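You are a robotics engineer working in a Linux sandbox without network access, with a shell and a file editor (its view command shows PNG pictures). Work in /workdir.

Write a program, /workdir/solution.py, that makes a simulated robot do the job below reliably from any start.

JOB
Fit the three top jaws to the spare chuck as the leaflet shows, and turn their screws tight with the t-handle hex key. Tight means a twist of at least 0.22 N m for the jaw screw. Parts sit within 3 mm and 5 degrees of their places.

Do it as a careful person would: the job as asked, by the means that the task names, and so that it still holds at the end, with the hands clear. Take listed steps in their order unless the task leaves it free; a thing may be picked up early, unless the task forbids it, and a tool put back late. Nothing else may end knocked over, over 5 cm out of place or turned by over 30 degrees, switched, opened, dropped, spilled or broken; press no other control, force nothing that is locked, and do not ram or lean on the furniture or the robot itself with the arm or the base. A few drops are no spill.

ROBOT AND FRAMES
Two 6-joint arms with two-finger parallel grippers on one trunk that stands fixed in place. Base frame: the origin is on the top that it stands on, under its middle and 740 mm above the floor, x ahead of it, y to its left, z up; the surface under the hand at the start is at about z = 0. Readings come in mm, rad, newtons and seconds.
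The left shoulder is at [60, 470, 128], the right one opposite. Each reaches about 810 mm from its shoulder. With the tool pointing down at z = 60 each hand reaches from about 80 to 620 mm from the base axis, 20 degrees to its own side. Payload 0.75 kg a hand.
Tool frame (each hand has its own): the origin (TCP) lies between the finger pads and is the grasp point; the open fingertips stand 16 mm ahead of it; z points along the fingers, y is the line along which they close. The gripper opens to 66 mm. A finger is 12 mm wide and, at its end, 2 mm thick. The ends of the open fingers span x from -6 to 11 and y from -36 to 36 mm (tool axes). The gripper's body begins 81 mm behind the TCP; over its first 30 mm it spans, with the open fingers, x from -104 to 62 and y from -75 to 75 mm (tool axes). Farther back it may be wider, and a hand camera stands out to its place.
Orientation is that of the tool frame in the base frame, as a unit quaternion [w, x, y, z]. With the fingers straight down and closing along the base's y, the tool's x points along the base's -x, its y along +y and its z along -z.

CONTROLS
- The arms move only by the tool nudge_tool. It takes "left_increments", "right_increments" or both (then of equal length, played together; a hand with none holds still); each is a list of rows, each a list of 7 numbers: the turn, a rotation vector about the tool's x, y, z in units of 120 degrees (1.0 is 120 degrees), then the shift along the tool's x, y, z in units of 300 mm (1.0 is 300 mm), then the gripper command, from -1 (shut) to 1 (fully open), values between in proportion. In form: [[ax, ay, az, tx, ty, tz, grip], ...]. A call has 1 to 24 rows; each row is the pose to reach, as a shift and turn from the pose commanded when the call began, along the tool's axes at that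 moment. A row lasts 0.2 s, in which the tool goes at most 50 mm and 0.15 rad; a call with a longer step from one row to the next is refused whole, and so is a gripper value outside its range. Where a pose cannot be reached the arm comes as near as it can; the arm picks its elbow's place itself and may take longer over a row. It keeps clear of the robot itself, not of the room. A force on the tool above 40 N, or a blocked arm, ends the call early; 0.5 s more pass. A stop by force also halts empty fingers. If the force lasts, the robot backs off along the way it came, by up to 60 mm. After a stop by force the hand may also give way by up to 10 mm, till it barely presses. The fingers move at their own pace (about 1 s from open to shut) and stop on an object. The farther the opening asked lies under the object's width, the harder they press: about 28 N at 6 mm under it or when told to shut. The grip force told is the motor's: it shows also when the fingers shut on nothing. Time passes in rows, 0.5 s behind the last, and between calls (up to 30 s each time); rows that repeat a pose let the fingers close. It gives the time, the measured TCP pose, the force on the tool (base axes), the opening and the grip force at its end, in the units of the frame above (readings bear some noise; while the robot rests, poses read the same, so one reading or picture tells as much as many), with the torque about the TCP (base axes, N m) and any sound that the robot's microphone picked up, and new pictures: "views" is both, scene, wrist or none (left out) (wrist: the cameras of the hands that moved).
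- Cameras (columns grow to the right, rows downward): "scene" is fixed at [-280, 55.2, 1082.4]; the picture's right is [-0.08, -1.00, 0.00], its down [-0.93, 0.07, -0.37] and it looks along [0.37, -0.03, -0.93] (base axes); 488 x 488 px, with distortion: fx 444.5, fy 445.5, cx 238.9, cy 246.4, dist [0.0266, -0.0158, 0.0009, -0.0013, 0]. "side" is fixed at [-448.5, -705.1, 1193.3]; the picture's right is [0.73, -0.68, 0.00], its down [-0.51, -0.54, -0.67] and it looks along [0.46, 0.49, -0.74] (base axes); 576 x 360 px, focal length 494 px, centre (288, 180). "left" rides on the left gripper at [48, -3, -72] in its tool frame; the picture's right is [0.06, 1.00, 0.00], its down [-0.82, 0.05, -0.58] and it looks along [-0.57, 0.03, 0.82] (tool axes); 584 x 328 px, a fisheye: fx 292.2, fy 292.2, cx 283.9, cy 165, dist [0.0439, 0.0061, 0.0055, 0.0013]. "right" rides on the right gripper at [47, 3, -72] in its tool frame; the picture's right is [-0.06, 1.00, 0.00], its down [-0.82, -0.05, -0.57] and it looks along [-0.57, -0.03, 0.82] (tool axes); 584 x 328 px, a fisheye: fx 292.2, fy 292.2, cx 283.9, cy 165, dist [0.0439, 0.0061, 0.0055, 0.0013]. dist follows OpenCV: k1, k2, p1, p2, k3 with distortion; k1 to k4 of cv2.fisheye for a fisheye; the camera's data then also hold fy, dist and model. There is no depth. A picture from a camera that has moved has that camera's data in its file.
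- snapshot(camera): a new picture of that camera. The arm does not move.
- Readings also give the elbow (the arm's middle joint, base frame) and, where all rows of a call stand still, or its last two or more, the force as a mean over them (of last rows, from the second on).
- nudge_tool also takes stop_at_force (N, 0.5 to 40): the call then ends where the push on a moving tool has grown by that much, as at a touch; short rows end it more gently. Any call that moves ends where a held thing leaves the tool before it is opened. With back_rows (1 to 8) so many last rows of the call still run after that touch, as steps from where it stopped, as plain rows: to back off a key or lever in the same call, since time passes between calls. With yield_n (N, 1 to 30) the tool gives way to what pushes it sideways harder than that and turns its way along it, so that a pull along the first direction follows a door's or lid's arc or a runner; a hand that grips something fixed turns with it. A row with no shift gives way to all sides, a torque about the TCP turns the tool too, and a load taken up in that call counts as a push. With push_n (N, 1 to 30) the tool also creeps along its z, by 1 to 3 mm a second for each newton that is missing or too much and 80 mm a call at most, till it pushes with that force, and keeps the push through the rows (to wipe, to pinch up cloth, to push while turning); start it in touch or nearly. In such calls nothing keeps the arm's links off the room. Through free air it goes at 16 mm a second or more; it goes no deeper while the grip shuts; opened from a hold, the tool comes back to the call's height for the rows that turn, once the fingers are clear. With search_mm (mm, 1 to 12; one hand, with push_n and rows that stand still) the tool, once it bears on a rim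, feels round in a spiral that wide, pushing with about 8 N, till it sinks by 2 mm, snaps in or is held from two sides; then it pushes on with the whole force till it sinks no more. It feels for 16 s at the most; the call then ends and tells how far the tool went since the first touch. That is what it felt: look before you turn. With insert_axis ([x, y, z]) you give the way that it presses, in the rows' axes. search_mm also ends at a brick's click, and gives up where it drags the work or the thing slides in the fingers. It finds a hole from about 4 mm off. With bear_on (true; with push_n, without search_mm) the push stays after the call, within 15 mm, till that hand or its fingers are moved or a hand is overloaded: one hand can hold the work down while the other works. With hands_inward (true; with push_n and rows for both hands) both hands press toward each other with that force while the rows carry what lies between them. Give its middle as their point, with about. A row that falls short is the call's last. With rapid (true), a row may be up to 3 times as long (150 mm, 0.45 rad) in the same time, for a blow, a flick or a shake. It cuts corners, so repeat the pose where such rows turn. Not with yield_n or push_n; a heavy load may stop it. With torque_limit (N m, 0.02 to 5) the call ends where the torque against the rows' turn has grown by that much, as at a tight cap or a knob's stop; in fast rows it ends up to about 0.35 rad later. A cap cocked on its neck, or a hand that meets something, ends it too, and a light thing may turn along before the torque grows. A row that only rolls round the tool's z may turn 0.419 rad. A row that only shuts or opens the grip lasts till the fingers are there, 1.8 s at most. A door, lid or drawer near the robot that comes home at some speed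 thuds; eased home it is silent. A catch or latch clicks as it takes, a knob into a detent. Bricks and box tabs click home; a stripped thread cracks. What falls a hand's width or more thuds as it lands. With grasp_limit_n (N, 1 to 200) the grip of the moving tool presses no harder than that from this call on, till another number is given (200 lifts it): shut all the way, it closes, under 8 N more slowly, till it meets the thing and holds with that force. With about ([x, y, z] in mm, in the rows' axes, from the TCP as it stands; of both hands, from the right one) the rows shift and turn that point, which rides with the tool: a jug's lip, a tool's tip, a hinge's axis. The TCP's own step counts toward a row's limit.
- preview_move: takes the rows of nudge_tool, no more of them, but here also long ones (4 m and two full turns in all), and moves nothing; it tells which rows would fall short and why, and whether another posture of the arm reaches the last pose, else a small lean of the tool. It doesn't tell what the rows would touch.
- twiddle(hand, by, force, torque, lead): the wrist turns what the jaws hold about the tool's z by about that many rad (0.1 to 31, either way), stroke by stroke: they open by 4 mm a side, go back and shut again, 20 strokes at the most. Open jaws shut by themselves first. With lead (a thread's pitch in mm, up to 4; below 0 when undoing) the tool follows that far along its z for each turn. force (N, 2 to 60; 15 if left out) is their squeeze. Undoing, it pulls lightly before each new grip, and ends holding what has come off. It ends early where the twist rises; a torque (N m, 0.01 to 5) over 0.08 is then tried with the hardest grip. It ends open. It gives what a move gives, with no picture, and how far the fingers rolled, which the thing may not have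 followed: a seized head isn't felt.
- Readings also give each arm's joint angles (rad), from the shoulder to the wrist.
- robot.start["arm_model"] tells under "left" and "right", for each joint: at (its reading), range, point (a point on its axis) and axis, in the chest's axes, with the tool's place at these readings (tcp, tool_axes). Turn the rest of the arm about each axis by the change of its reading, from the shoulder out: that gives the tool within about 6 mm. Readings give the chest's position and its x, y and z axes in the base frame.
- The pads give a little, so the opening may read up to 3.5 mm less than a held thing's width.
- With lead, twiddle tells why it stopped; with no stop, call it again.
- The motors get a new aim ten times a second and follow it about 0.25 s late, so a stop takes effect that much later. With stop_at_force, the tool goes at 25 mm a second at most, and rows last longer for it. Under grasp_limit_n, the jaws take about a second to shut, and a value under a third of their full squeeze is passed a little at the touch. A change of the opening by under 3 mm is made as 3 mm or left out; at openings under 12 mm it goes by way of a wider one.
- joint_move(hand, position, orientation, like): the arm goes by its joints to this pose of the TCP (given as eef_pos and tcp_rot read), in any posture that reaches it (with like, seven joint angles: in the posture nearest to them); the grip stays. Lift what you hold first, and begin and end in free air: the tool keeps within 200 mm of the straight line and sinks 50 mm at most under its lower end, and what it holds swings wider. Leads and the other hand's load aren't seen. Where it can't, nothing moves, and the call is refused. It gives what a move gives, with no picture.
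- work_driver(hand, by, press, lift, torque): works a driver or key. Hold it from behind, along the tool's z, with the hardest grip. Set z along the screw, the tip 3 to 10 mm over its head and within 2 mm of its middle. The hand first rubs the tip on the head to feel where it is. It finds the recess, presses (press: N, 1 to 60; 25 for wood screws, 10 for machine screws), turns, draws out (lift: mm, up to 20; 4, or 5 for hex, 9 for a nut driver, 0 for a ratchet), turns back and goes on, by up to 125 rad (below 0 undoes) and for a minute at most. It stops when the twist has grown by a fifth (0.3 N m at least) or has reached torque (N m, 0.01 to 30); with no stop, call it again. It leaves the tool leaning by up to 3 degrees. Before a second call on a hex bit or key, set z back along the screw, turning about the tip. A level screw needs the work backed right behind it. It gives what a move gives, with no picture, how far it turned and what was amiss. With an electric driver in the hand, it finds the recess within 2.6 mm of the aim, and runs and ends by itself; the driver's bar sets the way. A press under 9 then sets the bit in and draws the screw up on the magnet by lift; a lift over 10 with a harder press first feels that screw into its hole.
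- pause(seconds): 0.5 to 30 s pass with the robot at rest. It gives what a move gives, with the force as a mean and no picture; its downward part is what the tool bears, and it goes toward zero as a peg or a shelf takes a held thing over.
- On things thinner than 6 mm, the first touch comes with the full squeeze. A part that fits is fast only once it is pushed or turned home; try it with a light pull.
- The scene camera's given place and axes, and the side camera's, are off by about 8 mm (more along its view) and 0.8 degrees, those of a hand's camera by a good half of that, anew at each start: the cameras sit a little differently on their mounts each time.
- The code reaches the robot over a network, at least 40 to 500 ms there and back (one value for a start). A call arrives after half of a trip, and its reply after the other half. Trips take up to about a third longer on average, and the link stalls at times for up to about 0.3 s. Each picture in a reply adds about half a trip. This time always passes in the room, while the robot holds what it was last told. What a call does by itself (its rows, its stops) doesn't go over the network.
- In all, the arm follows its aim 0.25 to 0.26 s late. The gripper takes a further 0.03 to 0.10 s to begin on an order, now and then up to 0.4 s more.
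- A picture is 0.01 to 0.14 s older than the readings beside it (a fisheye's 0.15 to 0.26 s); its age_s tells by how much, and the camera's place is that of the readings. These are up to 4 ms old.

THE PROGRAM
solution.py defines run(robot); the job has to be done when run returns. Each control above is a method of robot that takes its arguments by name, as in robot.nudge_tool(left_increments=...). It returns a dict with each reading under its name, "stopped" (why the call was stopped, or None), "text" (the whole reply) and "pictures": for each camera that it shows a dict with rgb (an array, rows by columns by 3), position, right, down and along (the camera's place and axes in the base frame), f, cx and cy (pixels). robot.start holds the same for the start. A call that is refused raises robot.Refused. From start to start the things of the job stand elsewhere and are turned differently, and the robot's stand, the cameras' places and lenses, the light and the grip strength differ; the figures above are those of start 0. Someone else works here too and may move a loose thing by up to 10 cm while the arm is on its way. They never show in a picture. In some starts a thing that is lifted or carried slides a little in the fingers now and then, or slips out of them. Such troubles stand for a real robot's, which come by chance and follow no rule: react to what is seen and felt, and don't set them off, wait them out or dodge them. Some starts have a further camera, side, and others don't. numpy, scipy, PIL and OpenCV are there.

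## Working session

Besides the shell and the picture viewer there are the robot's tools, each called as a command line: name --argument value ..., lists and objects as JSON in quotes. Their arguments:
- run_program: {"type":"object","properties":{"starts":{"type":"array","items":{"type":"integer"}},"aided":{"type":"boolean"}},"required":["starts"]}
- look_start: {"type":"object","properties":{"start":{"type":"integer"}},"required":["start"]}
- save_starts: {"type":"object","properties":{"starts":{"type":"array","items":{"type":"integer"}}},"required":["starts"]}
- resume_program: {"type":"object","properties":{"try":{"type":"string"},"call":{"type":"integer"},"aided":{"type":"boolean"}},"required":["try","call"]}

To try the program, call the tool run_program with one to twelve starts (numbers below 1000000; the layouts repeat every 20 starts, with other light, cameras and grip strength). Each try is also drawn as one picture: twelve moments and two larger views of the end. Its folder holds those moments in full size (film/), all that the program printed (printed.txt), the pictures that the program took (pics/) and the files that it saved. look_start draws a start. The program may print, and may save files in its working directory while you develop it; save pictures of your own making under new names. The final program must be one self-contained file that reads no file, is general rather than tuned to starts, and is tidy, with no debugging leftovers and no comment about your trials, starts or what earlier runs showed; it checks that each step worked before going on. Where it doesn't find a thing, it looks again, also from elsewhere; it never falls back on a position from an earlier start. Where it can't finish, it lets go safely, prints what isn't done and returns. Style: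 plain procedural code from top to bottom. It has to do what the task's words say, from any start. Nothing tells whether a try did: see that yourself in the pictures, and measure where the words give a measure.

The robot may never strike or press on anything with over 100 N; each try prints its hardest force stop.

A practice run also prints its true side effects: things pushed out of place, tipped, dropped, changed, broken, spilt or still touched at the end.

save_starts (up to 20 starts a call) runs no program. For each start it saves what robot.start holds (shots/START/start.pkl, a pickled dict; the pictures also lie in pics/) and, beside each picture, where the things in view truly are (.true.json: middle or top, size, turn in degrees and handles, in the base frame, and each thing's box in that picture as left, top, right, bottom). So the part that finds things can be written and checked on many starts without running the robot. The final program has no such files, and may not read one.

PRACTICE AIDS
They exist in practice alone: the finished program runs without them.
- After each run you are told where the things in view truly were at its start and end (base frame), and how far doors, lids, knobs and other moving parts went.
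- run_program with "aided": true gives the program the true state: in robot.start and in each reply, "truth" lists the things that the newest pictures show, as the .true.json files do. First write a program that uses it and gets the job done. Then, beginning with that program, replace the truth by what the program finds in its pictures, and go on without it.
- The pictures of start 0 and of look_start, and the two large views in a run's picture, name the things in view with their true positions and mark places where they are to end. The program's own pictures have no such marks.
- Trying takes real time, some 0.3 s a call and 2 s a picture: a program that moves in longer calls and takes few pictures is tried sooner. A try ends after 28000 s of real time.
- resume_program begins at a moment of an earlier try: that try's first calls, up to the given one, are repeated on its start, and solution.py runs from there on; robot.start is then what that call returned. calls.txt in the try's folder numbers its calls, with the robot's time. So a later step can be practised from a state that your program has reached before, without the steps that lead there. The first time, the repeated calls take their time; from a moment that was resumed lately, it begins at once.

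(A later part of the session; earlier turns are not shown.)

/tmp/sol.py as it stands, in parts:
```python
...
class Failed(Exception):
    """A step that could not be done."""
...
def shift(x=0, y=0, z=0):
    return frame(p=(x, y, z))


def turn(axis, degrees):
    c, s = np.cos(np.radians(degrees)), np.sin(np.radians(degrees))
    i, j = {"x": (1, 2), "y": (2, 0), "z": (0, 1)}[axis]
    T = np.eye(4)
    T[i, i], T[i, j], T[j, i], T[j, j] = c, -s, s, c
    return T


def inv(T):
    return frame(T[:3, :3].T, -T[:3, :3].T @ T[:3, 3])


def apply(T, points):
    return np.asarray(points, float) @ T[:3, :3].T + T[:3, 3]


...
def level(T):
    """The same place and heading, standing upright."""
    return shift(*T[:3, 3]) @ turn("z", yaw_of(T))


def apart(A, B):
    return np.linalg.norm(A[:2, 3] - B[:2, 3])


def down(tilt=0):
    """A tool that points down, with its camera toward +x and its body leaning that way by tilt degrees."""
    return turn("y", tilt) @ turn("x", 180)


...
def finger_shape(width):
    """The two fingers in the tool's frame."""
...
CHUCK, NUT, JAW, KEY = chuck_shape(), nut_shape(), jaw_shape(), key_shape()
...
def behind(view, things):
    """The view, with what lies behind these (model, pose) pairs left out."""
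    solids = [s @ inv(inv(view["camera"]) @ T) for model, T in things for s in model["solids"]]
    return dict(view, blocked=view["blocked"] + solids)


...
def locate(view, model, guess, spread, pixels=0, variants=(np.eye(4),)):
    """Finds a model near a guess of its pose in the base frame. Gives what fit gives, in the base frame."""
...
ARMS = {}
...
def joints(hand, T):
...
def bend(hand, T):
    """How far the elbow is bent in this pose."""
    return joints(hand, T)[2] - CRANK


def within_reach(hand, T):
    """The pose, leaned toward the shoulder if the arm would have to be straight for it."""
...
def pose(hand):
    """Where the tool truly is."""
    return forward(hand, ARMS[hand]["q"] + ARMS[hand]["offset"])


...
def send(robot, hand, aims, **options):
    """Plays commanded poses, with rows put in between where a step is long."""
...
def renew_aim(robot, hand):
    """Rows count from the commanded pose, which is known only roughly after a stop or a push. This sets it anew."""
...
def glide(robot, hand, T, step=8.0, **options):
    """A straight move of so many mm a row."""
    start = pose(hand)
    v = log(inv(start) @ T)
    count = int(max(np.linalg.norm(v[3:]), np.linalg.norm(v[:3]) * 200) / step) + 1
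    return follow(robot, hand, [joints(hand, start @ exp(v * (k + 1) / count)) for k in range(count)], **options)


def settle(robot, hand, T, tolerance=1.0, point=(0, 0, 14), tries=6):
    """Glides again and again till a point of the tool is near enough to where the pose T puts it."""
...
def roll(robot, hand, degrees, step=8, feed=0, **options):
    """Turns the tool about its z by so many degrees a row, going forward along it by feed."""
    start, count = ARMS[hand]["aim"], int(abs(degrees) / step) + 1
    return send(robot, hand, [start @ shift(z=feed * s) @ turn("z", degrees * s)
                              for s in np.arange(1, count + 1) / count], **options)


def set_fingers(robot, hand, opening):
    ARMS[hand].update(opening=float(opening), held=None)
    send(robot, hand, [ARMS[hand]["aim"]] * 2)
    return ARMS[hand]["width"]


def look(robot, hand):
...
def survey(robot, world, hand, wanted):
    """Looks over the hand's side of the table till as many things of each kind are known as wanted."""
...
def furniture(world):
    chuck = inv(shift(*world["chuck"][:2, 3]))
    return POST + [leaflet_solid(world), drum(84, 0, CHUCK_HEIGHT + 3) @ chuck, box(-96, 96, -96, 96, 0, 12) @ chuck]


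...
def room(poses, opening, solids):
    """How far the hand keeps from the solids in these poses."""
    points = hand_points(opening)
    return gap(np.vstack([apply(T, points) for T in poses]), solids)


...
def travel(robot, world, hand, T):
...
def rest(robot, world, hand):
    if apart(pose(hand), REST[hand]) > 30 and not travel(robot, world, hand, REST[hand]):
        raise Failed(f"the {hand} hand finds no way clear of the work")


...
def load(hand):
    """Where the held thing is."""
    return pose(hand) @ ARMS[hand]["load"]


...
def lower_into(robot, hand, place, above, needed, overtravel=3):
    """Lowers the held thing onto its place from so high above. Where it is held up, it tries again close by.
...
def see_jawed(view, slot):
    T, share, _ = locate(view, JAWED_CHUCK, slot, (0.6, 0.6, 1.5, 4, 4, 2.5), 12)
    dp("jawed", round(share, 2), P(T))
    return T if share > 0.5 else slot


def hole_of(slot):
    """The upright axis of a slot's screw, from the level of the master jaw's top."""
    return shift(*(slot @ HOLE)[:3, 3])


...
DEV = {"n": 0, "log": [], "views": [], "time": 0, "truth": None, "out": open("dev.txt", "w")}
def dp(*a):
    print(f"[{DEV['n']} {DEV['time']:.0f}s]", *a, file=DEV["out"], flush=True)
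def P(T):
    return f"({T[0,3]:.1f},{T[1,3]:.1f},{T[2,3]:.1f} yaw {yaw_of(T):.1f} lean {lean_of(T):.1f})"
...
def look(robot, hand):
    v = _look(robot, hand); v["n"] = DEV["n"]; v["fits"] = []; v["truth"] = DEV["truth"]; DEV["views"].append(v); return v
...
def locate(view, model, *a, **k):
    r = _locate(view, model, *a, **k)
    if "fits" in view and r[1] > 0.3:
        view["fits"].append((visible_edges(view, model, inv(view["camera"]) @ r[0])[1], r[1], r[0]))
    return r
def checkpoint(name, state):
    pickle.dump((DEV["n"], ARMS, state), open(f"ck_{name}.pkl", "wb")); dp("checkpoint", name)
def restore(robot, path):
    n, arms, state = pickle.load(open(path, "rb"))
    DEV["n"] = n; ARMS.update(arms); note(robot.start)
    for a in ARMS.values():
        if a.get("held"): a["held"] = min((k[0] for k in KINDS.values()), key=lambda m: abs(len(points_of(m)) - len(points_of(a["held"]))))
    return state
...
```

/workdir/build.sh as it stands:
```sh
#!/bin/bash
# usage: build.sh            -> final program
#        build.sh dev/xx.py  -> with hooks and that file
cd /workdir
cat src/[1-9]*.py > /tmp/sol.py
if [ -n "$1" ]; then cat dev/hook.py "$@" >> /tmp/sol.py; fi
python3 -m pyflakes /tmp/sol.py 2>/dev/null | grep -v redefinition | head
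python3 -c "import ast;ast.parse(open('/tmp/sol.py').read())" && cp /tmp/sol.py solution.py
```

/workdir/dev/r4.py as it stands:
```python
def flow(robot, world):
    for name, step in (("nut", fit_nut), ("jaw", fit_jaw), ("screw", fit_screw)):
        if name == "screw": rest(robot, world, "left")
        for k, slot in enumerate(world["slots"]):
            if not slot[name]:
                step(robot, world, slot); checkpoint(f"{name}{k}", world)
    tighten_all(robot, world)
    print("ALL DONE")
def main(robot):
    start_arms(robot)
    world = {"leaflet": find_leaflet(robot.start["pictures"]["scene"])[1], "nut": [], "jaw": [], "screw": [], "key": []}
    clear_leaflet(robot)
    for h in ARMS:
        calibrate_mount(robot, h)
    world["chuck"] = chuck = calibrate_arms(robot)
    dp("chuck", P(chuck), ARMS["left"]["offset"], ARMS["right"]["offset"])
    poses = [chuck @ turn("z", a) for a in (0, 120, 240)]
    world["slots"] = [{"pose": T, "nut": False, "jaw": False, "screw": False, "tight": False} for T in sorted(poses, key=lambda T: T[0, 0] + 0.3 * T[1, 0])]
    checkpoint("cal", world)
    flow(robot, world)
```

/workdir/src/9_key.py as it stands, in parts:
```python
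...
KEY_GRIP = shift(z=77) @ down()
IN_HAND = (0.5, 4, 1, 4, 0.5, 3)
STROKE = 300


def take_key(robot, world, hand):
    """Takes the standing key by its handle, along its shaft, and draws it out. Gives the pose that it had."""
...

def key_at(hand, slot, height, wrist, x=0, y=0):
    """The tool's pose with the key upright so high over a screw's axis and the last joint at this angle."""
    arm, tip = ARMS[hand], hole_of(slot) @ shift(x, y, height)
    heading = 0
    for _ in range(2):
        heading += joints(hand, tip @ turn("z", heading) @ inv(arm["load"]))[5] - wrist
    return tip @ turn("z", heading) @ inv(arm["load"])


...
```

View /workdir/v/a.png

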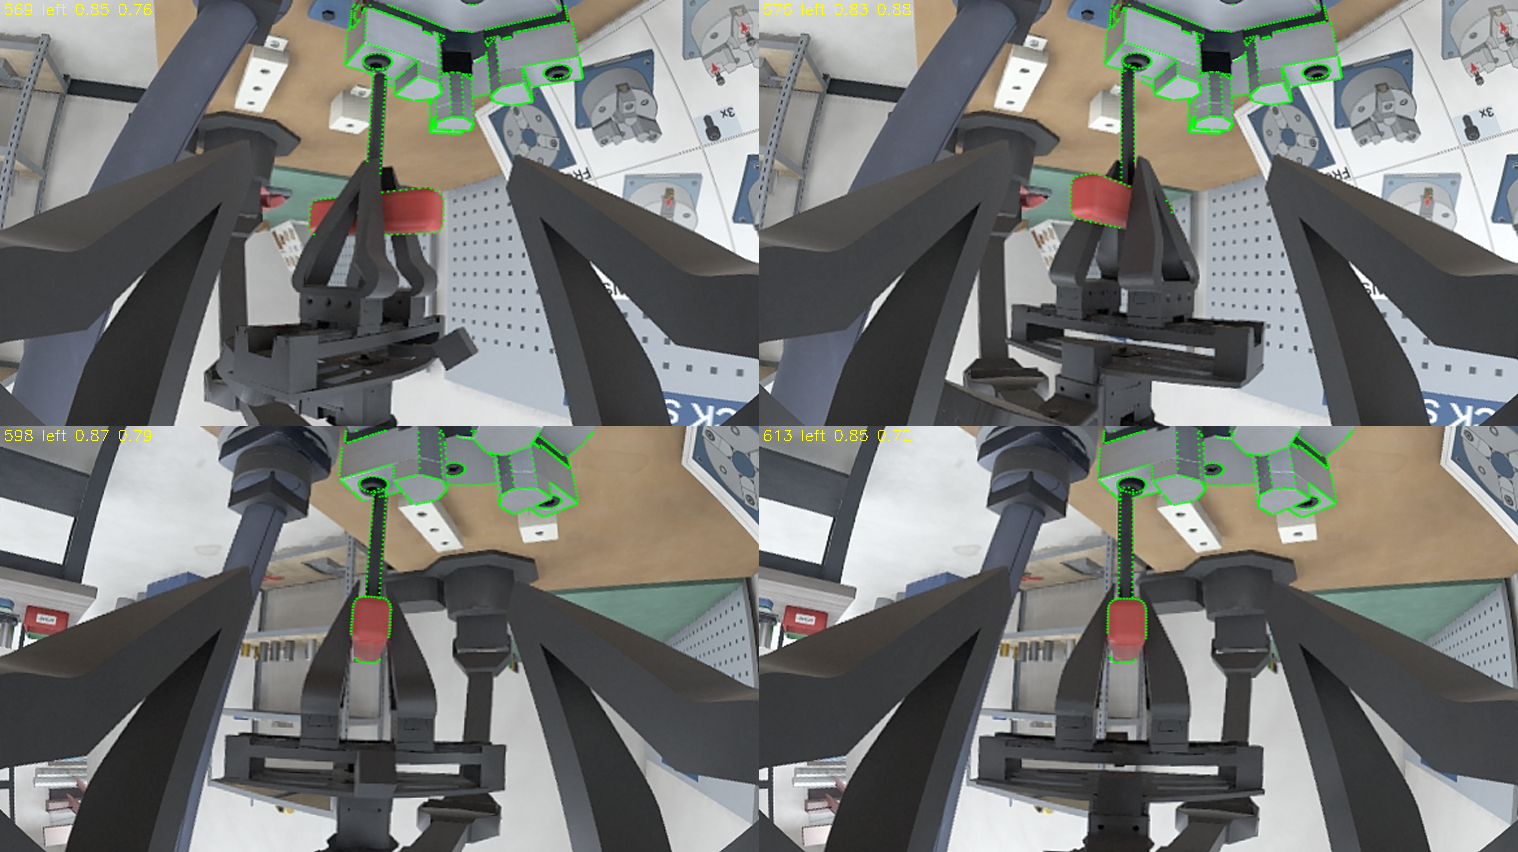

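```bash
cd /workdir; cp src/9_key.py dev/old_9_key.txt; python3 - <<'EOF'
s=open('src/9_key.py').read()
a=s.index('def key_at('); 
head=s[:a].replace('''IN_HAND = (0.5, 4, 1, 4, 0.5, 3)
STROKE = 300
''','''OTHER = {"left": "right", "right": "left"}
STROKE_START, STROKE = -155, 300
''')
body='''def key_at(hand, slot, height, wrist):
    """The tool's pose with the key's tip so high over a screw's axis and the last joint at this angle."""
    arm, tip = ARMS[hand], hole_of(slot) @ shift(z=height)
    heading = 0
    for _ in range(2):
        heading += joints(hand, tip @ turn("z", heading) @ inv(arm["load"]))[5] - wrist
    return tip @ turn("z", heading) @ inv(arm["load"])


def key_room(hand, slot):
    """How well the hand reaches a screw with the key: the bend left in its elbow."""
    return bend(hand, hole_of(slot["pose"]) @ shift(z=38) @ KEY_GRIP)


def bring_key(robot, world, hand, slot):
    """Takes the key over a screw and the free hand beside it, to watch. Gives the slot's pose for the key's hand."""
    watcher = OTHER[hand]
    rest(robot, world, watcher)
    if not travel(robot, world, hand, within_reach(hand, key_at(hand, slot, 42, 0))):
        raise Failed("the key could not be brought to a screw")
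    seen = see_jawed(behind(look(robot, hand), [(KEY, load(hand))]), slot)
    ARMS[watcher]["opening"] = 66
    for heading in np.array([90, 70, 110, 55, 125]) * (1 if watcher == "left" else -1):
        T = hole_of(slot) @ turn("z", heading) @ shift(215, 0, 165) @ down(42) @ shift(-47, 0, 72)
        if room([T], 66, furniture(world)) > 5 and travel(robot, world, watcher, T):
            return seen
    raise Failed("the free hand cannot get a view of the key")


def see_tip(robot, hand, slot):
    """Corrects the place of the key's tip in the hand, across and up the watching camera's picture."""
    arm = ARMS[hand]
    view = behind(look(robot, OTHER[hand]), [(finger_shape(arm["width"]), pose(hand))])
    seen = see_jawed(behind(view, [(KEY, load(hand))]), slot)
    guess = hole_of(seen) @ inv(hole_of(slot)) @ load(hand)
    T, share, _ = locate(view, KEY, guess, (2, 2, 2, 4, 4, 3), 12)
    if share > 0.5:
        miss, sight = T[:3, 3] - guess[:3, 3], T[:3, 3] - view["camera"][:3, 3]
        miss -= sight * (miss[:2] @ sight[:2]) / (sight[:2] @ sight[:2])
        arm["load"] = inv(pose(hand)) @ shift(*miss) @ load(hand)
        dp("   tip", round(share, 2), "miss", miss, "load", arm["load"][:3, 3], "at", (inv(hole_of(slot)) @ load(hand))[:3, 3])


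def sight_key(robot, hand, slot):
    """Turns the key back to the start of a stroke. It tips in the fingers, so it is seen from two sides on the way."""
    for wrist in (STROKE_START + 90, STROKE_START):
        roll(robot, hand, wrist - ARMS[hand]["q"][5])
        see_tip(robot, hand, slot)


def twist(reply, hand):
    return reply[hand + "_wrist_torque"][2]


def stroke(robot, hand, slot):
    """Turns the key through one stroke under a light push, over the screw's axis. Gives whether the twist rose."""
    arm, feed = ARMS[hand], 0.5
    for _ in range(4):
        off = apply(inv(hole_of(slot)), pose(hand)[:3, 3])
        send(robot, hand, [shift(*-0.5 * off[:2]) @ arm["aim"]])
        reply = roll(robot, hand, STROKE / 4, 4, feed, torque_limit=0.2)
        dp("   ", off[:2], (inv(hole_of(slot)) @ load(hand))[:3, 3], reply[hand + "_contact_force"], twist(reply, hand), ARMS[hand]["width"])
        if reply["stopped"] or twist(reply, hand) > 0.2:
            return True
        feed = np.clip((7 - reply[hand + "_contact_force"][2]) / 3, -1, 2)
    return False


def pull_tight(robot, hand):
    """Turns on in small steps to about twice the twist that is asked, then lets off. Gives the twist that it reached."""
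    twists = []
    while len(twists) < 14 and sum(t > 0.46 for t in twists) < 2 and ARMS[hand]["q"][5] < 172:
        twists.append(twist(roll(robot, hand, 2), hand))
    dp("twists", twists, ARMS[hand]["width"])
    for _ in range(12):
        if twist(roll(robot, hand, -1.5), hand) < 0.05:
            break
    return min(sorted(twists)[-2:], default=0)


def draw_key(robot, hand, slot):
    if not ARMS[hand]["sure"]:
        renew_aim(robot, hand)
    glide(robot, hand, shift(z=slot[2, 3] + 38 - load(hand)[2, 3]) @ pose(hand), step=3)


def tighten(robot, world, hand, slot):
    """Runs a screw down with the held key and turns it tight. The key stays in its head."""
    arm = ARMS[hand]
    seen = bring_key(robot, world, hand, slot["pose"])
    for count in range(12):
        sight_key(robot, hand, seen)
        top = 28 if slot["tight"] else max(28, 31.7 - count)
        settle(robot, hand, key_at(hand, seen, top + 3, STROKE_START), 0.8, arm["load"][:3, 3], 4)
        dp("over", P(inv(hole_of(seen)) @ load(hand)))
        glide(robot, hand, key_at(hand, seen, top - 5.5, STROKE_START), step=2, free=False)
        dp("down", P(inv(hole_of(seen)) @ load(hand)))
        see_tip(robot, hand, seen)
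        rose = stroke(robot, hand, seen)
        tight = rose and pull_tight(robot, hand) > 0.33
        see_tip(robot, hand, seen)
        dp("stroke", rose, tight)
        if tight:
            slot["tight"] = True
            return seen
        draw_key(robot, hand, seen)
    raise Failed("a screw did not get tight")


def leave_key(robot, world, hand):
    """Lets go of the key where it stands and takes the hand away."""
    world["key"] = [level(load(hand))]
    set_fingers(robot, hand, 30)
    set_fingers(robot, hand, 56)
    glide(robot, hand, within_reach(hand, shift(z=50) @ pose(hand)), step=5)
    rest(robot, world, hand)


def put_key_back(robot, world, home):
    hand, arm = "right", ARMS["right"]
    nearest = min(world["slots"], key=lambda slot: apart(hole_of(slot["pose"]), pose(hand)))
    sight_key(robot, hand, bring_key(robot, world, hand, nearest["pose"]))
    rest(robot, world, "left")
    for place in (level(home), level(home) @ turn("z", 180)):
        if travel(robot, world, hand, place @ shift(z=50) @ inv(arm["load"])):
            if lower_into(robot, hand, place @ shift(z=25), 17, 5, 0):
                glide(robot, hand, place @ shift(z=1) @ inv(arm["load"]), step=3, free=False)
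                dp("home", P(inv(place) @ load(hand)))
                leave_key(robot, world, hand)
                return
    raise Failed("the key could not be put back")


def tighten_all(robot, world):
    """The right hand fetches the key and tightens what it reaches. For the rest it stands the key in a screw's head."""
    near = [slot for slot in world["slots"] if key_room("right", slot) > 40]
    far = [slot for slot in world["slots"] if key_room("right", slot) <= 40]
    both = max(world["slots"], key=lambda slot: min(key_room("left", slot), key_room("right", slot)))
    home = take_key(robot, world, "right")
    turns = [("right", near)]
    if far:
        turns = [(hand, [slot for slot in slots if slot is not both] + [both]) for hand, slots in (("right", near), ("left", far))]
    for hand, slots in turns:
        if not ARMS[hand]["held"]:
            take_key(robot, world, hand)
        for slot in slots:
            seen = tighten(robot, world, hand, slot)
            checkpoint(f"tight{DEV['n']}", (world, home, seen))
            if far and slot is both:
                rest(robot, world, OTHER[hand])
                leave_key(robot, world, hand)
            else:
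                draw_key(robot, hand, seen)
    if far:
        take_key(robot, world, "right")
    put_key_back(robot, world, home)
'''
open('src/9_key.py','w').write(head+body)
EOF
cat > dev/r7.py <<'EOF'
def main(robot):
    world = restore(robot, "/workdir/runs/017_start8/ck_screw2.pkl")
    for a in ARMS.values(): a["held"] = None
    for s in world["slots"]: s["tight"] = False
    world["key"] = []
    survey(robot, world, "right", {"key": 1})
    flow(robot, world)
EOF
./build.sh dev/r4.py dev/r7.py
```

```text
(no output)
```

resume_program --try "017_start8" --call 481

```text
start 8: the program ran to its end; ended at 1861 s after 702 calls; force stops 0; side effects: none; picture: runs/024_start8/film.png
truly, at the start (base frame, mm): t-nut middle [15.0, 172.0, 9.0], turned 12.0 degrees; top jaw middle [185.0, 137.0, 20.0], turned 33.0 degrees; t-nut middle [4.0, 232.0, 9.0], turned -18.0 degrees; top jaw middle [177.0, 238.0, 20.0], turned -30.0 degrees; t-nut middle [55.0, 306.0, 9.0], turned -3.0 degrees; top jaw middle [248.0, 365.0, 20.0], turned -26.0 degrees; jaw screw middle [50.0, -195.0, 21.0], turned -90.0 degrees; jaw screw middle [50.0, -240.0, 21.0], turned -90.0 degrees; jaw screw middle [50.0, -285.0, 21.0], turned -90.0 degrees; t-handle hex key middle [180.0, -250.0, 57.0], turned -90.0 degrees
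truly, at the end (base frame, mm): t-nut middle [195.0, -60.0, 72.0], turned 118.0 degrees; top jaw middle [187.0, 47.0, 98.0], turned 60.0 degrees; top jaw middle [187.0, -47.0, 98.0], turned -60.0 degrees; t-nut middle [195.0, 60.0, 72.0], turned -121.0 degrees; top jaw middle [106.0, 0.0, 98.0], turned 179.0 degrees; jaw screw middle [90.0, 0.0, 91.0], turned -72.0 degrees; jaw screw middle [195.0, -60.0, 91.0], turned -85.0 degrees; jaw screw middle [195.0, 60.0, 91.0], turned -79.0 degrees; t-handle hex key middle [180.0, -251.0, 57.0], turned -91.0 degrees; leaflet middle [411.0, 35.0, 133.0], turned -82.0 degrees
ALL DONE
calls 1183 time 1860 cpu 21
```

```bash
cd /workdir; grep -v jawed runs/024_start8/dev.txt | cut -c1-170 | awk 'NR<=400' | grep -v "^\[[0-9]* [0-9]*s\]     \[" | head -230
```

```text
[492 705s] key 0.92 (180.6,-248.4,7.9 yaw 90.7 lean 0.2)
[495 708s] key 0.92 (180.6,-248.6,8.3 yaw 90.6 lean 0.1)
[503 718s] key held 14.4 (-0.1,-0.3,77.5 yaw -179.9 lean 179.8)
[516 739s]    tip 0.94 miss [-0.  -0.  -2.5] load [ 0.1  0.5 79.9] at [-1.2  1.2 39.3]
[519 743s]    tip 0.9 miss [0.8 0.  0.5] load [ 0.8  1.1 79.4] at [ 0.5  1.6 39.5]
[523 748s] over (0.3,-0.9,33.9 yaw -133.2 lean 0.1)
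[524 750s] down (2.1,3.3,30.5 yaw -133.2 lean 0.9)
[526 751s]    tip 0.86 miss [-1.9 -0.1 -1.1] load [-0.6 -0.2 80.5] at [ 0.4  3.6 29.4]
[536 774s]    tip 0.85 miss [2.2 0.1 2.3] load [-1.2  1.9 78.2] at [ 0.6 -0.2 24.3]
[536 774s] stroke False False
[541 784s]    tip 0.91 miss [ 1.7  0.  -0. ] load [-0.1  0.7 78.2] at [-1.1  0.3 40.1]
[544 789s]    tip 0.91 miss [1.2 0.  0.7] load [ 0.8  1.5 77.5] at [ 0.   0.9 41.5]
[548 794s] over (0.1,-0.3,32.9 yaw -133.2 lean 0.2)
[549 796s] down (0.7,0.9,29.7 yaw -133.4 lean 0.4)
[551 797s]    tip 0.9 miss [0.1 0.  1.5] load [ 0.9  1.6 76.1] at [ 0.8  0.8 31.2]
[561 820s]    tip 0.86 miss [ 0.2  0.  -0.9] load [ 0.9  1.7 77. ] at [ 0.9  2.4 28.1]
[561 820s] stroke False False
[566 829s]    tip 0.9 miss [ 0.3  0.  -1.7] load [ 1.1  1.5 78.7] at [ 0.1 -0.7 41.2]
[569 834s]    tip 0.88 miss [-1.  -0.   1.6] load [ 0.4  0.8 77.1] at [ 0.6  1.1 43.8]
[573 839s] over (-0.7,0.3,32.1 yaw -133.2 lean 0.1)
[574 841s] down (0.6,0.4,26.0 yaw -133.4 lean 0.2)
[576 842s]    tip 0.87 miss [ 0.4  0.  -0.8] load [ 0.7  1.1 77.9] at [ 1.1 -0.2 23.9]
[586 865s]    tip 0.88 miss [-0.7 -0.   0.3] load [ 0.8  0.4 77.6] at [ 0.7  1.  22.5]
[586 865s] stroke False False
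[591 875s]    tip 0.92 miss [ 1.1  0.  -0.4] load [ 1.5 -0.4 78. ] at [ 3.2 -1.1 41. ]
[594 880s]    tip 0.88 miss [-0.2 -0.   1. ] load [ 1.4 -0.5 77. ] at [ 3.3  1.1 42.6]
[598 885s] over (0.3,-0.2,31.0 yaw -133.4 lean 0.2)
[599 886s] down (0.8,0.0,24.8 yaw -133.4 lean 0.2)
[601 888s]    tip 0.84 miss [ 0.   0.  -0.6] load [ 1.4 -0.5 77.6] at [ 0.8  0.  23.9]
[609 911s]   STOP nudge_tool stopped in row 19 (right hand): the torque grew by the amount asked; the commanded pose is now the measured one
[620 920s] twists [0.28, 0.27, 0.32, 0.34, 0.35, 0.36, 0.42, 0.44, 0.46, 0.47, 0.53] 13.9
[624 923s]    tip 0.88 miss [ 1.1  0.  -0.6] load [ 1.4  0.6 78.1] at [ 0.3  1.9 20.8]
[624 923s] stroke True True
[624 923s] checkpoint tight624
[642 949s]    tip 0.69 miss [ 0.5  0.  -1.5] load [ 1.9  0.3 79.6] at [ 1.6 -0.3 38.4]
[645 954s]    tip 0.79 miss [3.8 0.2 0.7] load [ 4.   3.4 78.9] at [ 4.7  2.3 39.3]
[649 960s] over (1.5,-0.0,35.5 yaw -118.5 lean 0.2)
[650 961s] down (-1.1,2.4,31.1 yaw -118.3 lean 0.7)
[652 962s]    tip 0.52 miss [-7.9  0.1 -0.7] load [ 0.3 -3.6 79.7] at [-9.3  2.4 30.4]
[662 986s]    tip 0.88 miss [2.1 0.1 0.1] load [-0.7 -1.8 79.6] at [-0.6 -2.  22.9]
[662 986s] stroke False False
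[667 996s]    tip 0.61 miss [1.7 0.1 1.5] load [ 0.7 -2.7 78.2] at [ 1.9  1.4 38.2]
[670 1000s]    tip 0.83 miss [ 2.1  0.1 -0.4] load [ 1.8 -0.9 78.6] at [-0.8  2.6 37.7]
[672 1003s] over (-0.2,0.7,33.5 yaw -119.0 lean 0.1)
[673 1005s] down (-0.8,0.0,28.5 yaw -118.8 lean 0.3)
[675 1006s]    tip 0.88 miss [-0.  -0.  -0.7] load [ 1.8 -0.9 79.3] at [-0.8 -0.1 27.9]
[685 1030s]    tip 0.87 miss [0.7 0.  1.4] load [ 1.5 -0.3 77.8] at [-1.7  2.7 30.5]
[685 1030s] stroke False False
[690 1039s]    tip 0.7 miss [-0.7 -0.   0.4] load [ 0.9  0.  77.4] at [-0.4  0.9 40.3]
[693 1044s]    tip 0.81 miss [-0.5 -0.  -1. ] load [ 0.6 -0.4 78.4] at [-0.8  2.  40.2]
[697 1049s] over (0.5,-0.3,32.4 yaw -119.0 lean 0.2)
[698 1051s] down (-0.5,2.1,30.1 yaw -118.9 lean 0.7)
[700 1052s]    tip 0.84 miss [-0.2 -0.   0.1] load [ 0.5 -0.5 78.3] at [-0.7  2.  30. ]
[710 1075s]    tip 0.89 miss [-0.4 -0.   0.4] load [ 0.7 -0.9 77.9] at [-0.5  0.2 24.3]
[710 1075s] stroke False False
[715 1086s]    tip 0.65 miss [0.1 0.  0. ] load [ 0.8 -0.9 77.9] at [ 0.2  0.6 38.3]
[718 1090s]    tip 0.88 miss [ 0.5  0.  -1. ] load [ 1.1 -0.5 78.9] at [-1.   1.8 37.1]
[722 1095s] over (0.2,-0.9,33.0 yaw -119.0 lean 0.2)
[723 1097s] down (-0.6,-0.5,25.1 yaw -118.9 lean 0.3)
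[725 1098s]    tip 0.89 miss [-0.  -0.   1.2] load [ 1.1 -0.5 77.7] at [-0.6 -0.6 26.4]
[735 1122s]    tip 0.84 miss [ 0.1  0.  -0.9] load [ 1.  -0.4 78.6] at [-0.8  1.4 27.3]
[735 1122s] stroke False False
[740 1132s]    tip 0.68 miss [-0.2 -0.   0.6] load [ 0.8 -0.3 78. ] at [ 0.  -0.  41.2]
[743 1136s]    tip 0.83 miss [-0.1 -0.  -0.4] load [ 0.7 -0.4 78.4] at [-0.7  2.1 41.6]
[747 1141s] over (-0.0,0.6,29.9 yaw -119.0 lean 0.2)
[748 1143s] down (0.2,1.7,27.3 yaw -119.0 lean 0.5)
[750 1144s]    tip 0.85 miss [-0.3 -0.   0.8] load [ 0.6 -0.7 77.6] at [-0.2  1.6 28.1]
[760 1167s]    tip 0.88 miss [1.4 0.  0. ] load [-0.1  0.6 77.5] at [-0.5  0.1 22.2]
[760 1167s] stroke False False
[765 1178s]    tip 0.73 miss [-0.3 -0.   0.2] load [-0.4  0.7 77.4] at [-0.9 -1.  37.8]
[768 1182s]    tip 0.86 miss [ 0.6  0.  -0.2] load [-0.1  1.3 77.5] at [ 0.5 -0.7 37.7]
[772 1187s] over (-0.6,0.2,30.6 yaw -118.7 lean 0.1)
[773 1189s] down (0.1,0.2,26.2 yaw -119.0 lean 0.6)
[775 1190s]    tip 0.89 miss [-0.1 -0.  -1. ] load [-0.1  1.2 78.6] at [ 0.1  0.1 25.2]
[785 1213s]    tip 0.88 miss [-0.9 -0.   0.8] load [ 0.3  0.5 77.8] at [ 0.2  1.4 26.1]
[785 1213s] stroke False False
[790 1223s]    tip 0.74 miss [0.5 0.  0.2] load [ 0.7  0.2 77.5] at [ 1.9 -0.5 40.5]
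[793 1228s]    tip 0.89 miss [ 0.1  0.  -0.2] load [ 0.8  0.3 77.7] at [ 2.1  0.8 41.1]
[794 1230s] over (0.8,-0.1,31.0 yaw -119.0 lean 0.1)
[795 1232s] down (-0.0,1.1,25.9 yaw -118.9 lean 0.2)
[797 1233s]    tip 0.87 miss [-0.1 -0.  -0.1] load [ 0.8  0.2 77.8] at [-0.1  1.1 25.8]
[803 1248s]   STOP nudge_tool stopped in row 8 (right hand): the torque grew by the amount asked; the commanded pose is now the measured one
[814 1258s] twists [0.23, 0.3, 0.32, 0.35, 0.34, 0.37, 0.38, 0.44, 0.46, 0.49, 0.52] 14.2
[819 1262s]    tip 0.88 miss [2.1 0.1 0.2] load [-0.7 -1.3 77.6] at [-0.8 -0.1 20.6]
[819 1262s] stroke True True
[819 1262s] checkpoint tight819
[834 1285s] key 0.91 (90.9,1.2,102.4 yaw 48.3 lean 0.7)
[837 1288s] key 0.91 (90.8,1.1,102.8 yaw 48.1 lean 0.9)
[845 1299s] key held 13.9 (1.2,-0.3,74.9 yaw 0.0 lean 180.0)
[858 1315s]    tip 0.89 miss [ 1.3 -0.   0.1] load [-2.5 -0.1 74.8] at [ 2.4  1.4 42.4]
[861 1320s]    tip 0.86 miss [-0.1  0.  -2.7] load [-2.5 -0.  77.5] at [ 0.6  4.3 40.7]
[863 1323s] over (0.0,-0.0,35.1 yaw -97.0 lean 0.1)
[864 1324s] down (0.4,-1.6,29.5 yaw -97.3 lean 0.4)
[866 1326s]    tip 0.82 miss [ 0.3 -0.   0.9] load [-2.6 -0.4 76.6] at [ 0.5 -1.6 30.1]
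[876 1349s]    tip 0.92 miss [ 3. -0.  2.] load [-0.1 -2.1 74.5] at [ 0.7  1.3 24.9]
[876 1349s] stroke False False
[881 1359s]    tip 0.91 miss [-0.3  0.   0.9] load [ 0.2 -2.2 73.6] at [-1.4 -3.9 41.3]
[884 1364s]    tip 0.91 miss [-0.3  0.   0.2] load [ 0.2 -1.8 73.4] at [ 0.1 -2.1 42.4]
[888 1369s] over (-0.6,-0.0,33.4 yaw -97.0 lean 0.0)
[889 1371s] down (0.4,-0.0,26.2 yaw -97.0 lean 0.2)
[891 1372s]    tip 0.89 miss [ 0.5 -0.  -1.3] load [ 0.1 -2.4 74.7] at [ 0.8 -0.3 24.7]
[901 1395s]    tip 0.85 miss [-1.4  0.   0.6] load [-1.  -1.6 74.1] at [ 0.6  0.9 23.5]
[901 1395s] stroke False False
[906 1405s]    tip 0.89 miss [ 0.4 -0.   1.2] load [-1.4 -1.5 73. ] at [ 2.  -2.9 42.7]
[909 1410s]    tip 0.9 miss [-0.4  0.  -1.7] load [-1.4 -1.1 74.7] at [ 2.1  0.  41.7]
[913 1414s] over (-0.5,1.0,31.7 yaw -97.3 lean 0.2)
[914 1416s] down (-0.5,-2.8,28.2 yaw -97.0 lean 0.7)
[916 1417s]    tip 0.82 miss [-0.1  0.   0.4] load [-1.3 -1.  74.3] at [-0.7 -2.8 28.6]
[926 1441s]    tip 0.91 miss [ 0.6 -0.   0.6] load [-0.9 -1.3 73.7] at [ 0.8  2.6 25.8]
[926 1441s] stroke False False
[931 1450s]    tip 0.89 miss [-0.2  0.   1.9] load [-0.7 -1.3 71.8] at [ 0.9 -0.9 43.3]
[934 1455s]    tip 0.93 miss [-1.4  0.  -0.8] load [-0.6  0.1 72.6] at [ 0.4 -0.3 43.7]
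[937 1459s] over (-0.6,-0.2,31.9 yaw -97.1 lean 0.0)
[938 1461s] down (1.7,-3.7,28.2 yaw -97.1 lean 0.9)
[940 1462s]    tip 0.85 miss [-1.5  0.   0.2] load [-0.4  1.6 72.4] at [ 0.2 -3.6 28.4]
[950 1485s]    tip 0.85 miss [ 1.  -0.   1.6] load [ 0.4  1.  70.8] at [ 0.7 -0.7 22.2]
[950 1485s] stroke False False
[955 1495s]    tip 0.9 miss [ 1.1 -0.  -0.3] load [-0.7  1.1 71. ] at [ 3.   1.9 39.6]
[958 1500s]    tip 0.91 miss [ 1.4 -0.  -1. ] load [-0.8 -0.2 72. ] at [ 3.   0.9 39.5]
[962 1505s] over (-0.0,0.2,30.2 yaw -97.0 lean 0.2)
[963 1507s] down (0.1,-0.9,27.1 yaw -97.1 lean 0.4)
[965 1508s]    tip 0.9 miss [ 0.6 -0.   0. ] load [-0.9 -0.8 72. ] at [ 0.6 -1.3 27.1]
[975 1531s]    tip 0.92 miss [ 1.7 -0.   1. ] load [ 0.5 -1.7 71. ] at [ 0.8 -0.1 26. ]
[975 1531s] stroke False False
[980 1541s]    tip 0.88 miss [ 0.5 -0.   1. ] load [-0.  -1.7 70. ] at [-0.9 -3.4 42.5]
[983 1546s]    tip 0.91 miss [ 0.8 -0.   0.5] load [-0.1 -2.5 69.5] at [ 1.4 -2.6 44. ]
[985 1548s] over (0.2,-0.3,30.9 yaw -97.3 lean 0.3)
[986 1550s] down (-0.7,-1.8,27.1 yaw -97.0 lean 0.6)
[988 1552s]    tip 0.86 miss [ 0.9 -0.  -0.9] load [-0.2 -3.4 70.4] at [ 0.3 -2.1 26.1]
[992 1560s]   STOP nudge_tool stopped in row 4 (left hand): the torque grew by the amount asked; the commanded pose is now the measured one
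[1004 1571s] twists [0.22, 0.25, 0.27, 0.27, 0.3, 0.31, 0.36, 0.36, 0.4, 0.43, 0.47, 0.47] 12.5
[1009 1575s]    tip 0.85 miss [ 3.1 -0.   2. ] load [-3.  -2.2 68.4] at [ 0.6 -2.3 23.2]
[1009 1575s] stroke True True
[1009 1575s] checkpoint tight1009
[1026 1598s]    tip 0.79 miss [-0.2  0.   1.1] load [-2.8 -2.3 67.3] at [ 3.3 -1.1 40.7]
[1029 1603s]    tip 0.88 miss [-1.8  0.  -1.5] load [-2.2 -0.6 68.8] at [ 2.   4.  39.9]
[1033 1608s] over (-0.3,0.6,30.6 yaw -111.3 lean 0.2)
[1034 1610s] down (0.4,-2.9,26.8 yaw -111.3 lean 0.6)
[1036 1611s]    tip 0.88 miss [-0.   0.  -0.3] load [-2.2 -0.6 69. ] at [ 0.2 -3.  26.6]
[1046 1634s]    tip 0.93 miss [-2.9  0.   1.4] load [-4.   1.7 67.6] at [-0.7  1.3 27.2]
[1046 1634s] stroke False False
[1051 1644s]    tip 0.88 miss [-1.4  0.1  0.8] load [-2.8  1.2 66.8] at [ 7.8 -1.  40.1]
[1054 1649s]    tip 0.83 miss [-3.3  0.1 -0.6] load [-1.6  4.3 67.4] at [ 1.2  1.2 38.7]
[1058 1654s] over (0.1,0.2,29.5 yaw -110.7 lean 0.2)
[1059 1656s] down (0.5,-0.7,27.3 yaw -110.9 lean 0.3)
[1061 1657s]    tip 0.89 miss [ 0.3 -0.  -1.8] load [-1.7  4.1 69.2] at [ 0.7 -0.9 25.5]
[1071 1680s]    tip 0.85 miss [ 7.4 -0.3  3.7] load [ 3.2 -1.5 65.5] at [ 5.  -2.2 28.9]
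[1071 1680s] stroke False False
[1076 1690s]    tip 0.83 miss [ 1.7 -0.  -0.6] load [ 1.7 -0.8 66.1] at [-0.1 -0.9 40.7]
[1079 1695s]    tip 0.92 miss [ 2.2 -0.1  1.2] load [ 0.9 -2.9 64.9] at [ 4.2 -2.8 44. ]
[1083 1700s] over (-0.2,-0.7,30.6 yaw -111.5 lean 0.1)
[1084 1702s] down (-0.0,-1.5,29.0 yaw -111.4 lean 0.8)
[1086 1703s]    tip 0.9 miss [ 0.1 -0.  -0.1] load [ 0.9 -3.  65. ] at [-0.1 -1.6 28.9]
[1096 1727s]    tip 0.92 miss [-2.1  0.  -2.4] load [-0.5 -1.4 67.4] at [-1.  -1.2 25. ]
[1096 1727s] stroke False False
[1101 1737s]    tip 0.75 miss [ 1.3 -0.   1.3] load [-1.7 -1.  66.1] at [ 0.6 -4.6 44.1]
[1104 1742s]    tip 0.88 miss [ 1.1 -0.  -0.5] load [-2.1 -2.1 66.6] at [ 2.  -1.8 44.3]
[1106 1744s] over (-0.2,-0.1,30.9 yaw -111.5 lean 0.1)
[1107 1746s] down (-0.7,-2.4,25.3 yaw -111.6 lean 0.3)
[1109 1747s]    tip 0.93 miss [-0.5  0.   1.1] load [-1.9 -1.6 65.5] at [-1.1 -2.7 26.3]
[1111 1751s]   STOP nudge_tool stopped in row 8 (left hand): the torque grew by the amount asked; the commanded pose is now the measured one
[1115 1754s] twists [0.02, 0.35, 0.5, 0.53] 12.0
[1120 1758s]    tip 0.9 miss [-1.6  0.   0.7] load [-0.8 -0.6 64.8] at [-1.5 -1.3 24.6]
[1120 1758s] stroke True True
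[1120 1758s] checkpoint tight1120
[1137 1785s] key 0.9 (89.6,-0.5,103.6 yaw -136.5 lean 0.9)
[1140 1788s] key 0.9 (89.3,-0.5,103.3 yaw -136.5 lean 1.0)
[1148 1798s] key held 14.4 (-0.4,-0.7,77.6 yaw 0.1 lean 179.8)
[1161 1815s]    tip 0.6 miss [-1.  -0.  -2.3] load [-0.3 -0.2 79.8] at [-1.3  0.4 39.8]
[1164 1820s]    tip 0.79 miss [0.7 0.  0.7] load [ 0.1  0.4 79.2] at [-1.2 -0.3 41.1]
[1174 1843s] lower (-0.3,0.4,17.3 yaw 0.2 lean 0.1) (0.6,-0.2,0.6 yaw 0.0 lean 0.2)
[1175 1845s] home (0.4,-0.0,1.9 yaw -0.1 lean 0.2)
```

```bash
cd /workdir; ls -la --time-style=full-iso runs/024_start8 | head; grep -E "^\[[0-9]* [0-9]*s\]     \[|stroke|down" runs/024_start8/dev.txt | cut -c1-170 | sed -n '1,135p'
```

```text
total 58648
drwxr-xr-x  4 agent agent     4096 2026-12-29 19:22:53.625119743 +0000 .
drwxr-xr-x 42 agent agent     4096 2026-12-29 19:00:11.041062271 +0000 ..
-rw-r--r--  1 agent agent    26712 1970-01-01 00:00:00.000000000 +0000 calls.txt
-rw-r--r--  1 agent agent    19063 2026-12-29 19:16:53.805104566 +0000 ck_tight1009.pkl
-rw-r--r--  1 agent agent    19029 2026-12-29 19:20:49.967141875 +0000 ck_tight1120.pkl
-rw-r--r--  1 agent agent    18904 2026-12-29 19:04:07.420160348 +0000 ck_tight624.pkl
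-rw-r--r--  1 agent agent    18904 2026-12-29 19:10:04.397087298 +0000 ck_tight819.pkl
-rw-r--r--  1 agent agent    23080 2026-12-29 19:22:16.938006172 +0000 dev.txt
drwxr-xr-x  2 agent agent     4096 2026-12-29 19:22:53.573119741 +0000 film
[524 750s] down (2.1,3.3,30.5 yaw -133.2 lean 0.9)
[528 757s]     [0.8 2.5] [ 0.2  1.  26.7] [1.3, 2.4, 4.5] 0.03 13.9
[530 762s]     [0.3 0. ] [ 1.2 -0.5 23.7] [1.8, 1.6, 3.1] 0.02 13.9
[532 768s]     [ 0.4 -1.1] [-0.1 -0.9 22.9] [0.9, -1.3, 2.9] 0.01 13.9
[534 773s]     [-0.8 -0.7] [-1.5 -0.5 22. ] [-1.1, -1.1, 1.9] 0.05 13.9
[536 774s] stroke False False
[549 796s] down (0.7,0.9,29.7 yaw -133.4 lean 0.4)
[553 802s]     [-0.9  0.7] [ 0.  -1.1 31.2] [1.2, 3.4, 0.0] -0.01 13.9
[555 808s]     [-0.2 -0.3] [-1.1 -0.7 30.1] [0.7, 2.5, 1.4] 0.02 13.9
[557 813s]     [ 0.7 -1.1] [-0.8  1.2 30. ] [1.8, 3.1, 3.1] -0.03 13.9
[559 818s]     [ 0.1 -1.3] [ 0.9  2.3 29. ] [-0.3, 1.1, -0.1] -0.03 13.9
[561 820s] stroke False False
[574 841s] down (0.6,0.4,26.0 yaw -133.4 lean 0.2)
[578 848s]     [0.1 0.2] [ 0.8 -1.5 23.2] [-0.8, 0.2, 7.7] 0.05 13.9
[580 853s]     [ 0.8 -0.2] [-0.5 -1.1 22.9] [-1.6, -2.7, -0.2] 0.05 13.9
[582 858s]     [ 0.6 -0.4] [-0.3  0.9 22.7] [0.6, -0.6, 7.9] 0.06 13.9
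[584 864s]     [ 0.3 -0. ] [ 1.5  0.9 22.2] [0.0, 0.0, 6.0] 0.02 13.9
[586 865s] stroke False False
[599 886s] down (0.8,0.0,24.8 yaw -133.4 lean 0.2)
[603 893s]     [ 0.3 -1.1] [ 1.  -0.3 22.2] [0.9, -1.4, -0.6] 0.04 13.9
[605 899s]     [-0.4 -0. ] [ 0.1 -1.4 21.7] [1.9, 2.7, 9.7] 0.01 13.9
[607 904s]     [ 0.1 -0. ] [-1.8 -0.6 21.7] [-0.2, 0.5, 3.8] 0.05 13.9
[609 911s]     [-0.2 -0. ] [-1.3  1.4 21.6] [-1.0, -1.2, -1.6] 0.02 13.9
[624 923s] stroke True True
[650 961s] down (-1.1,2.4,31.1 yaw -118.3 lean 0.7)
[654 968s]     [-5.6 -0.4] [-4.2  4.4 26.2] [0.8, 1.8, 0.9] 0.03 14.4
[656 974s]     [-4.6  0. ] [ 2.3  0.4 23.9] [-1.2, -1.5, -0.1] 0.04 14.2
[658 979s]     [-0.8  0. ] [ 1.1 -3.1 23.1] [0.1, 2.0, 9.6] 0.03 14.2
[660 984s]     [ 0.9 -0.2] [-2.7 -2.1 22.8] [0.5, 1.4, 10.1] 0.02 14.2
[662 986s] stroke False False
[673 1005s] down (-0.8,0.0,28.5 yaw -118.8 lean 0.3)
[677 1012s]     [-0.4 -2.4] [ 1.2 -0.9 28.5] [0.0, 3.3, 1.0] 0.04 14.2
[679 1018s]     [-0.2 -2. ] [ 0.5 -1.8 28.9] [1.2, 3.9, 0.0] 0.03 14.2
[681 1023s]     [-0.  -1.2] [-2.4 -1.5 29.4] [-1.2, 2.0, 0.7] 0.03 14.2
[683 1028s]     [-0.2 -1.3] [-2.3  2.9 29.1] [-0.6, 4.2, 5.4] 0.02 14.2
[685 1030s] stroke False False
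[698 1051s] down (-0.5,2.1,30.1 yaw -118.9 lean 0.7)
[702 1058s]     [-0.1  0.4] [-1.5  0.  28.7] [0.2, 2.0, 1.0] 0.04 14.2
[704 1063s]     [-1.7 -1. ] [-1.4 -0.6 28.5] [0.0, 0.3, 0.9] 0.03 14.2
[706 1069s]     [-1.4 -0.8] [-0.8  0.4 26.5] [0.1, -2.3, 0.0] 0.06 14.2
[708 1074s]     [0.2 0. ] [-0.2  0.3 24. ] [0.0, 0.8, 3.4] 0.02 14.2
[710 1075s] stroke False False
[723 1097s] down (-0.6,-0.5,25.1 yaw -118.9 lean 0.3)
[727 1104s]     [-0.6 -2. ] [-0.6 -1.4 27.6] [0.4, -0.5, -6.0] 0.02 14.2
[729 1110s]     [-1.4 -1.9] [-0.4 -0.5 28.8] [-0.9, 2.5, 0.1] 0.0 14.2
[731 1115s]     [-0.9 -0.4] [-1.3  0.2 28.4] [0.8, 3.9, 2.5] 0.01 14.2
[733 1120s]     [-0.2 -0.1] [-0.8  1.4 28.1] [0.3, 3.1, 3.2] 0.01 14.2
[735 1122s] stroke False False
[748 1143s] down (0.2,1.7,27.3 yaw -119.0 lean 0.5)
[752 1150s]     [0.5 0.3] [ 1.   0.9 27.7] [0.0, 0.3, 7.8] 0.01 13.9
[754 1156s]     [ 0.5 -0.3] [ 0.8 -0.8 27.5] [-1.5, -2.4, 1.8] 0.0 13.9
[756 1161s]     [ 0.3 -0.9] [-1.5 -1.1 24.5] [-0.7, 1.2, 4.8] 0.02 13.9
[758 1166s]     [-0.9 -0.7] [-2.  -0.  22.2] [-0.4, 1.0, 2.3] 0.06 13.9
[760 1167s] stroke False False
[773 1189s] down (0.1,0.2,26.2 yaw -119.0 lean 0.6)
[777 1196s]     [-0.5  0.2] [ 0.2 -0.4 25.9] [-0.2, 2.6, -0.5] 0.01 13.9
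[779 1202s]     [ 0.6 -0.1] [-1.   0.4 25.8] [-0.5, -1.3, -1.0] 0.04 13.9
[781 1207s]     [ 0.3 -0.6] [-0.4  1.9 25.2] [0.3, 2.9, 3.4] 0.01 13.9
[783 1212s]     [ 0.1 -0.4] [ 0.7  1.4 25.2] [0.0, -0.4, 0.6] -0.04 13.9
[785 1213s] stroke False False
[795 1232s] down (-0.0,1.1,25.9 yaw -118.9 lean 0.2)
[799 1239s]     [-0.3  0.4] [ 0.5  0.1 22.5] [0.8, -0.4, 1.0] 0.0 13.9
[801 1244s]     [0.1 0.5] [-1.2 -0.6 20.9] [0.0, 3.7, 12.5] 0.03 13.9
[803 1248s]     [-0.5  0.1] [-2.6 -0.4 20.5] [-0.2, -1.3, -1.3] 0.0 13.9
[819 1262s] stroke True True
[864 1324s] down (0.4,-1.6,29.5 yaw -97.3 lean 0.4)
[868 1331s]     [-0.3 -3.5] [-0.3 -2.3 24.6] [-1.2, -1.1, 7.9] 0.03 13.9
[870 1337s]     [-2.5 -2.3] [-1.3 -3.  24.6] [-1.2, 0.0, 4.0] 0.01 13.9
[872 1342s]     [-1.4 -0.8] [-2.5 -2.2 23.4] [-0.2, -1.8, 6.8] 0.04 13.7
[874 1348s]     [ 0.1 -0.9] [-2.4  1.3 22.9] [-0.3, -2.4, 6.9] 0.04 13.9
[876 1349s] stroke False False
[889 1371s] down (0.4,-0.0,26.2 yaw -97.0 lean 0.2)
[893 1378s]     [-1.4  0.5] [-0.5 -1.3 24.4] [-1.1, 1.9, 4.8] -0.01 13.7
[895 1383s]     [-0.5  1.4] [-2.8 -1.1 23.8] [0.5, -1.3, 10.2] 0.08 13.7
[897 1388s]     [-0.5  0. ] [-2.   2.7 23.3] [-1.1, 3.1, 3.3] 0.01 13.4
[899 1394s]     [-0.4  0.7] [ 2.   0.7 22.9] [-1.0, -0.4, 2.8] 0.02 13.4
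[901 1395s] stroke False False
[914 1416s] down (-0.5,-2.8,28.2 yaw -97.0 lean 0.7)
[918 1423s]     [-1.8 -3.2] [-0.2 -4.2 28.5] [-0.3, -1.0, 7.0] 0.0 13.2
[920 1428s]     [-1.8 -2.1] [-1.5 -3.4 27.9] [-0.2, -3.8, 13.3] 0.04 13.2
[922 1434s]     [-0.9 -0.8] [-2.1 -1.  27.6] [0.5, -0.9, 7.2] 0.05 13.2
[924 1439s]     [-0.1  0. ] [ 0.4  2.6 25.4] [-1.2, 0.5, 0.3] -0.01 13.2
[926 1441s] stroke False False
[938 1461s] down (1.7,-3.7,28.2 yaw -97.1 lean 0.9)
[942 1468s]     [ 1.5 -3.1] [ 0.3 -1.2 27.7] [-0.1, -2.1, 12.9] 0.03 13.0
[944 1473s]     [ 0.  -1.6] [ 1.4  1.5 23.4] [-0.7, 1.1, 1.2] 0.03 12.7
[946 1478s]     [-0.2  1.4] [ 1.3 -0.1 22.5] [0.2, -2.0, 3.4] 0.01 12.7
[948 1484s]     [0.5 1.4] [-0.5 -0.7 20.5] [0.4, -1.7, 7.9] 0.05 12.7
[950 1485s] stroke False False
[963 1507s] down (0.1,-0.9,27.1 yaw -97.1 lean 0.4)
[967 1514s]     [-0.5 -1.4] [ 0.3 -1.4 25.9] [-0.3, -2.0, 1.1] 0.01 12.7
[969 1519s]     [-0.7  0.2] [-0.9 -1.3 25.8] [0.6, -0.7, 0.8] 0.04 12.7
[971 1524s]     [-0.5  0.5] [-0.6 -1.4 25.4] [0.7, -1.6, 5.5] 0.01 12.7
[973 1530s]     [ 0.1 -0.2] [-0.7 -0.  25. ] [0.1, -1.8, 5.9] 0.03 12.7
[975 1531s] stroke False False
[986 1550s] down (-0.7,-1.8,27.1 yaw -97.0 lean 0.6)
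[990 1557s]     [-3.1 -1.1] [-2.3 -4.1 21.8] [-0.7, -0.2, 1.7] 0.02 12.5
[992 1560s]     [-2.9 -0.5] [-1.7 -3.  21.4] [0.2, 0.3, -1.1] -0.04 12.5
[1009 1575s] stroke True True
[1034 1610s] down (0.4,-2.9,26.8 yaw -111.3 lean 0.6)
[1038 1617s]     [-1. -4.] [ 1.4 -3.4 26.1] [-1.1, -0.7, 10.1] 0.01 12.2
[1040 1622s]     [-0.7 -1.6] [ 0.6 -2.1 25.8] [0.8, 4.5, 3.6] -0.03 12.0
[1042 1628s]     [0.8 0.7] [ 1.2 -0.4 25.5] [1.6, -0.1, 8.7] 0.03 12.0
[1044 1633s]     [3.1 0.5] [ 2.3  1.3 25.7] [0.9, 3.7, 4.5] 0.03 12.0
[1046 1634s] stroke False False
[1059 1656s] down (0.5,-0.7,27.3 yaw -110.9 lean 0.3)
[1063 1663s]     [ 3.8 -3.4] [ 0.6  0.7 24.6] [-0.7, -4.0, -0.4] -0.01 12.0
[1065 1668s]     [-1.4 -2.1] [ 2.5 -3.4 24.6] [-1.4, -7.5, 6.7] 0.03 12.0
[1067 1674s]     [-1.7 -1. ] [ 2.3 -4.7 25.3] [0.1, -2.7, -0.2] 0.0 12.0
[1069 1679s]     [2.1 0.8] [-2.3 -2.2 25.1] [0.8, -1.0, -1.2] 0.01 12.0
[1071 1680s] stroke False False
[1084 1702s] down (-0.0,-1.5,29.0 yaw -111.4 lean 0.8)
[1088 1709s]     [-2.5  1.3] [-1.6 -1.5 28.7] [-0.2, -1.1, -0.2] -0.01 12.0
[1090 1715s]     [-0.5  2.3] [-3.4  0.3 28.2] [0.2, -1.7, 1.6] -0.01 12.0
[1092 1720s]     [-0.2  1.2] [-0.7  2.6 28.3] [-1.0, 2.1, 0.9] 0.01 12.0
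[1094 1725s]     [-0.2  0.7] [ 1.  -1.3 27.5] [-0.6, -2.7, 9.9] 0.06 12.0
[1096 1727s] stroke False False
[1107 1746s] down (-0.7,-2.4,25.3 yaw -111.6 lean 0.3)
[1111 1751s]     [-3.4 -3.4] [-0.1 -1.1 23.9] [0.5, 2.5, -2.3] -0.03 12.0
[1120 1758s] stroke True True
```

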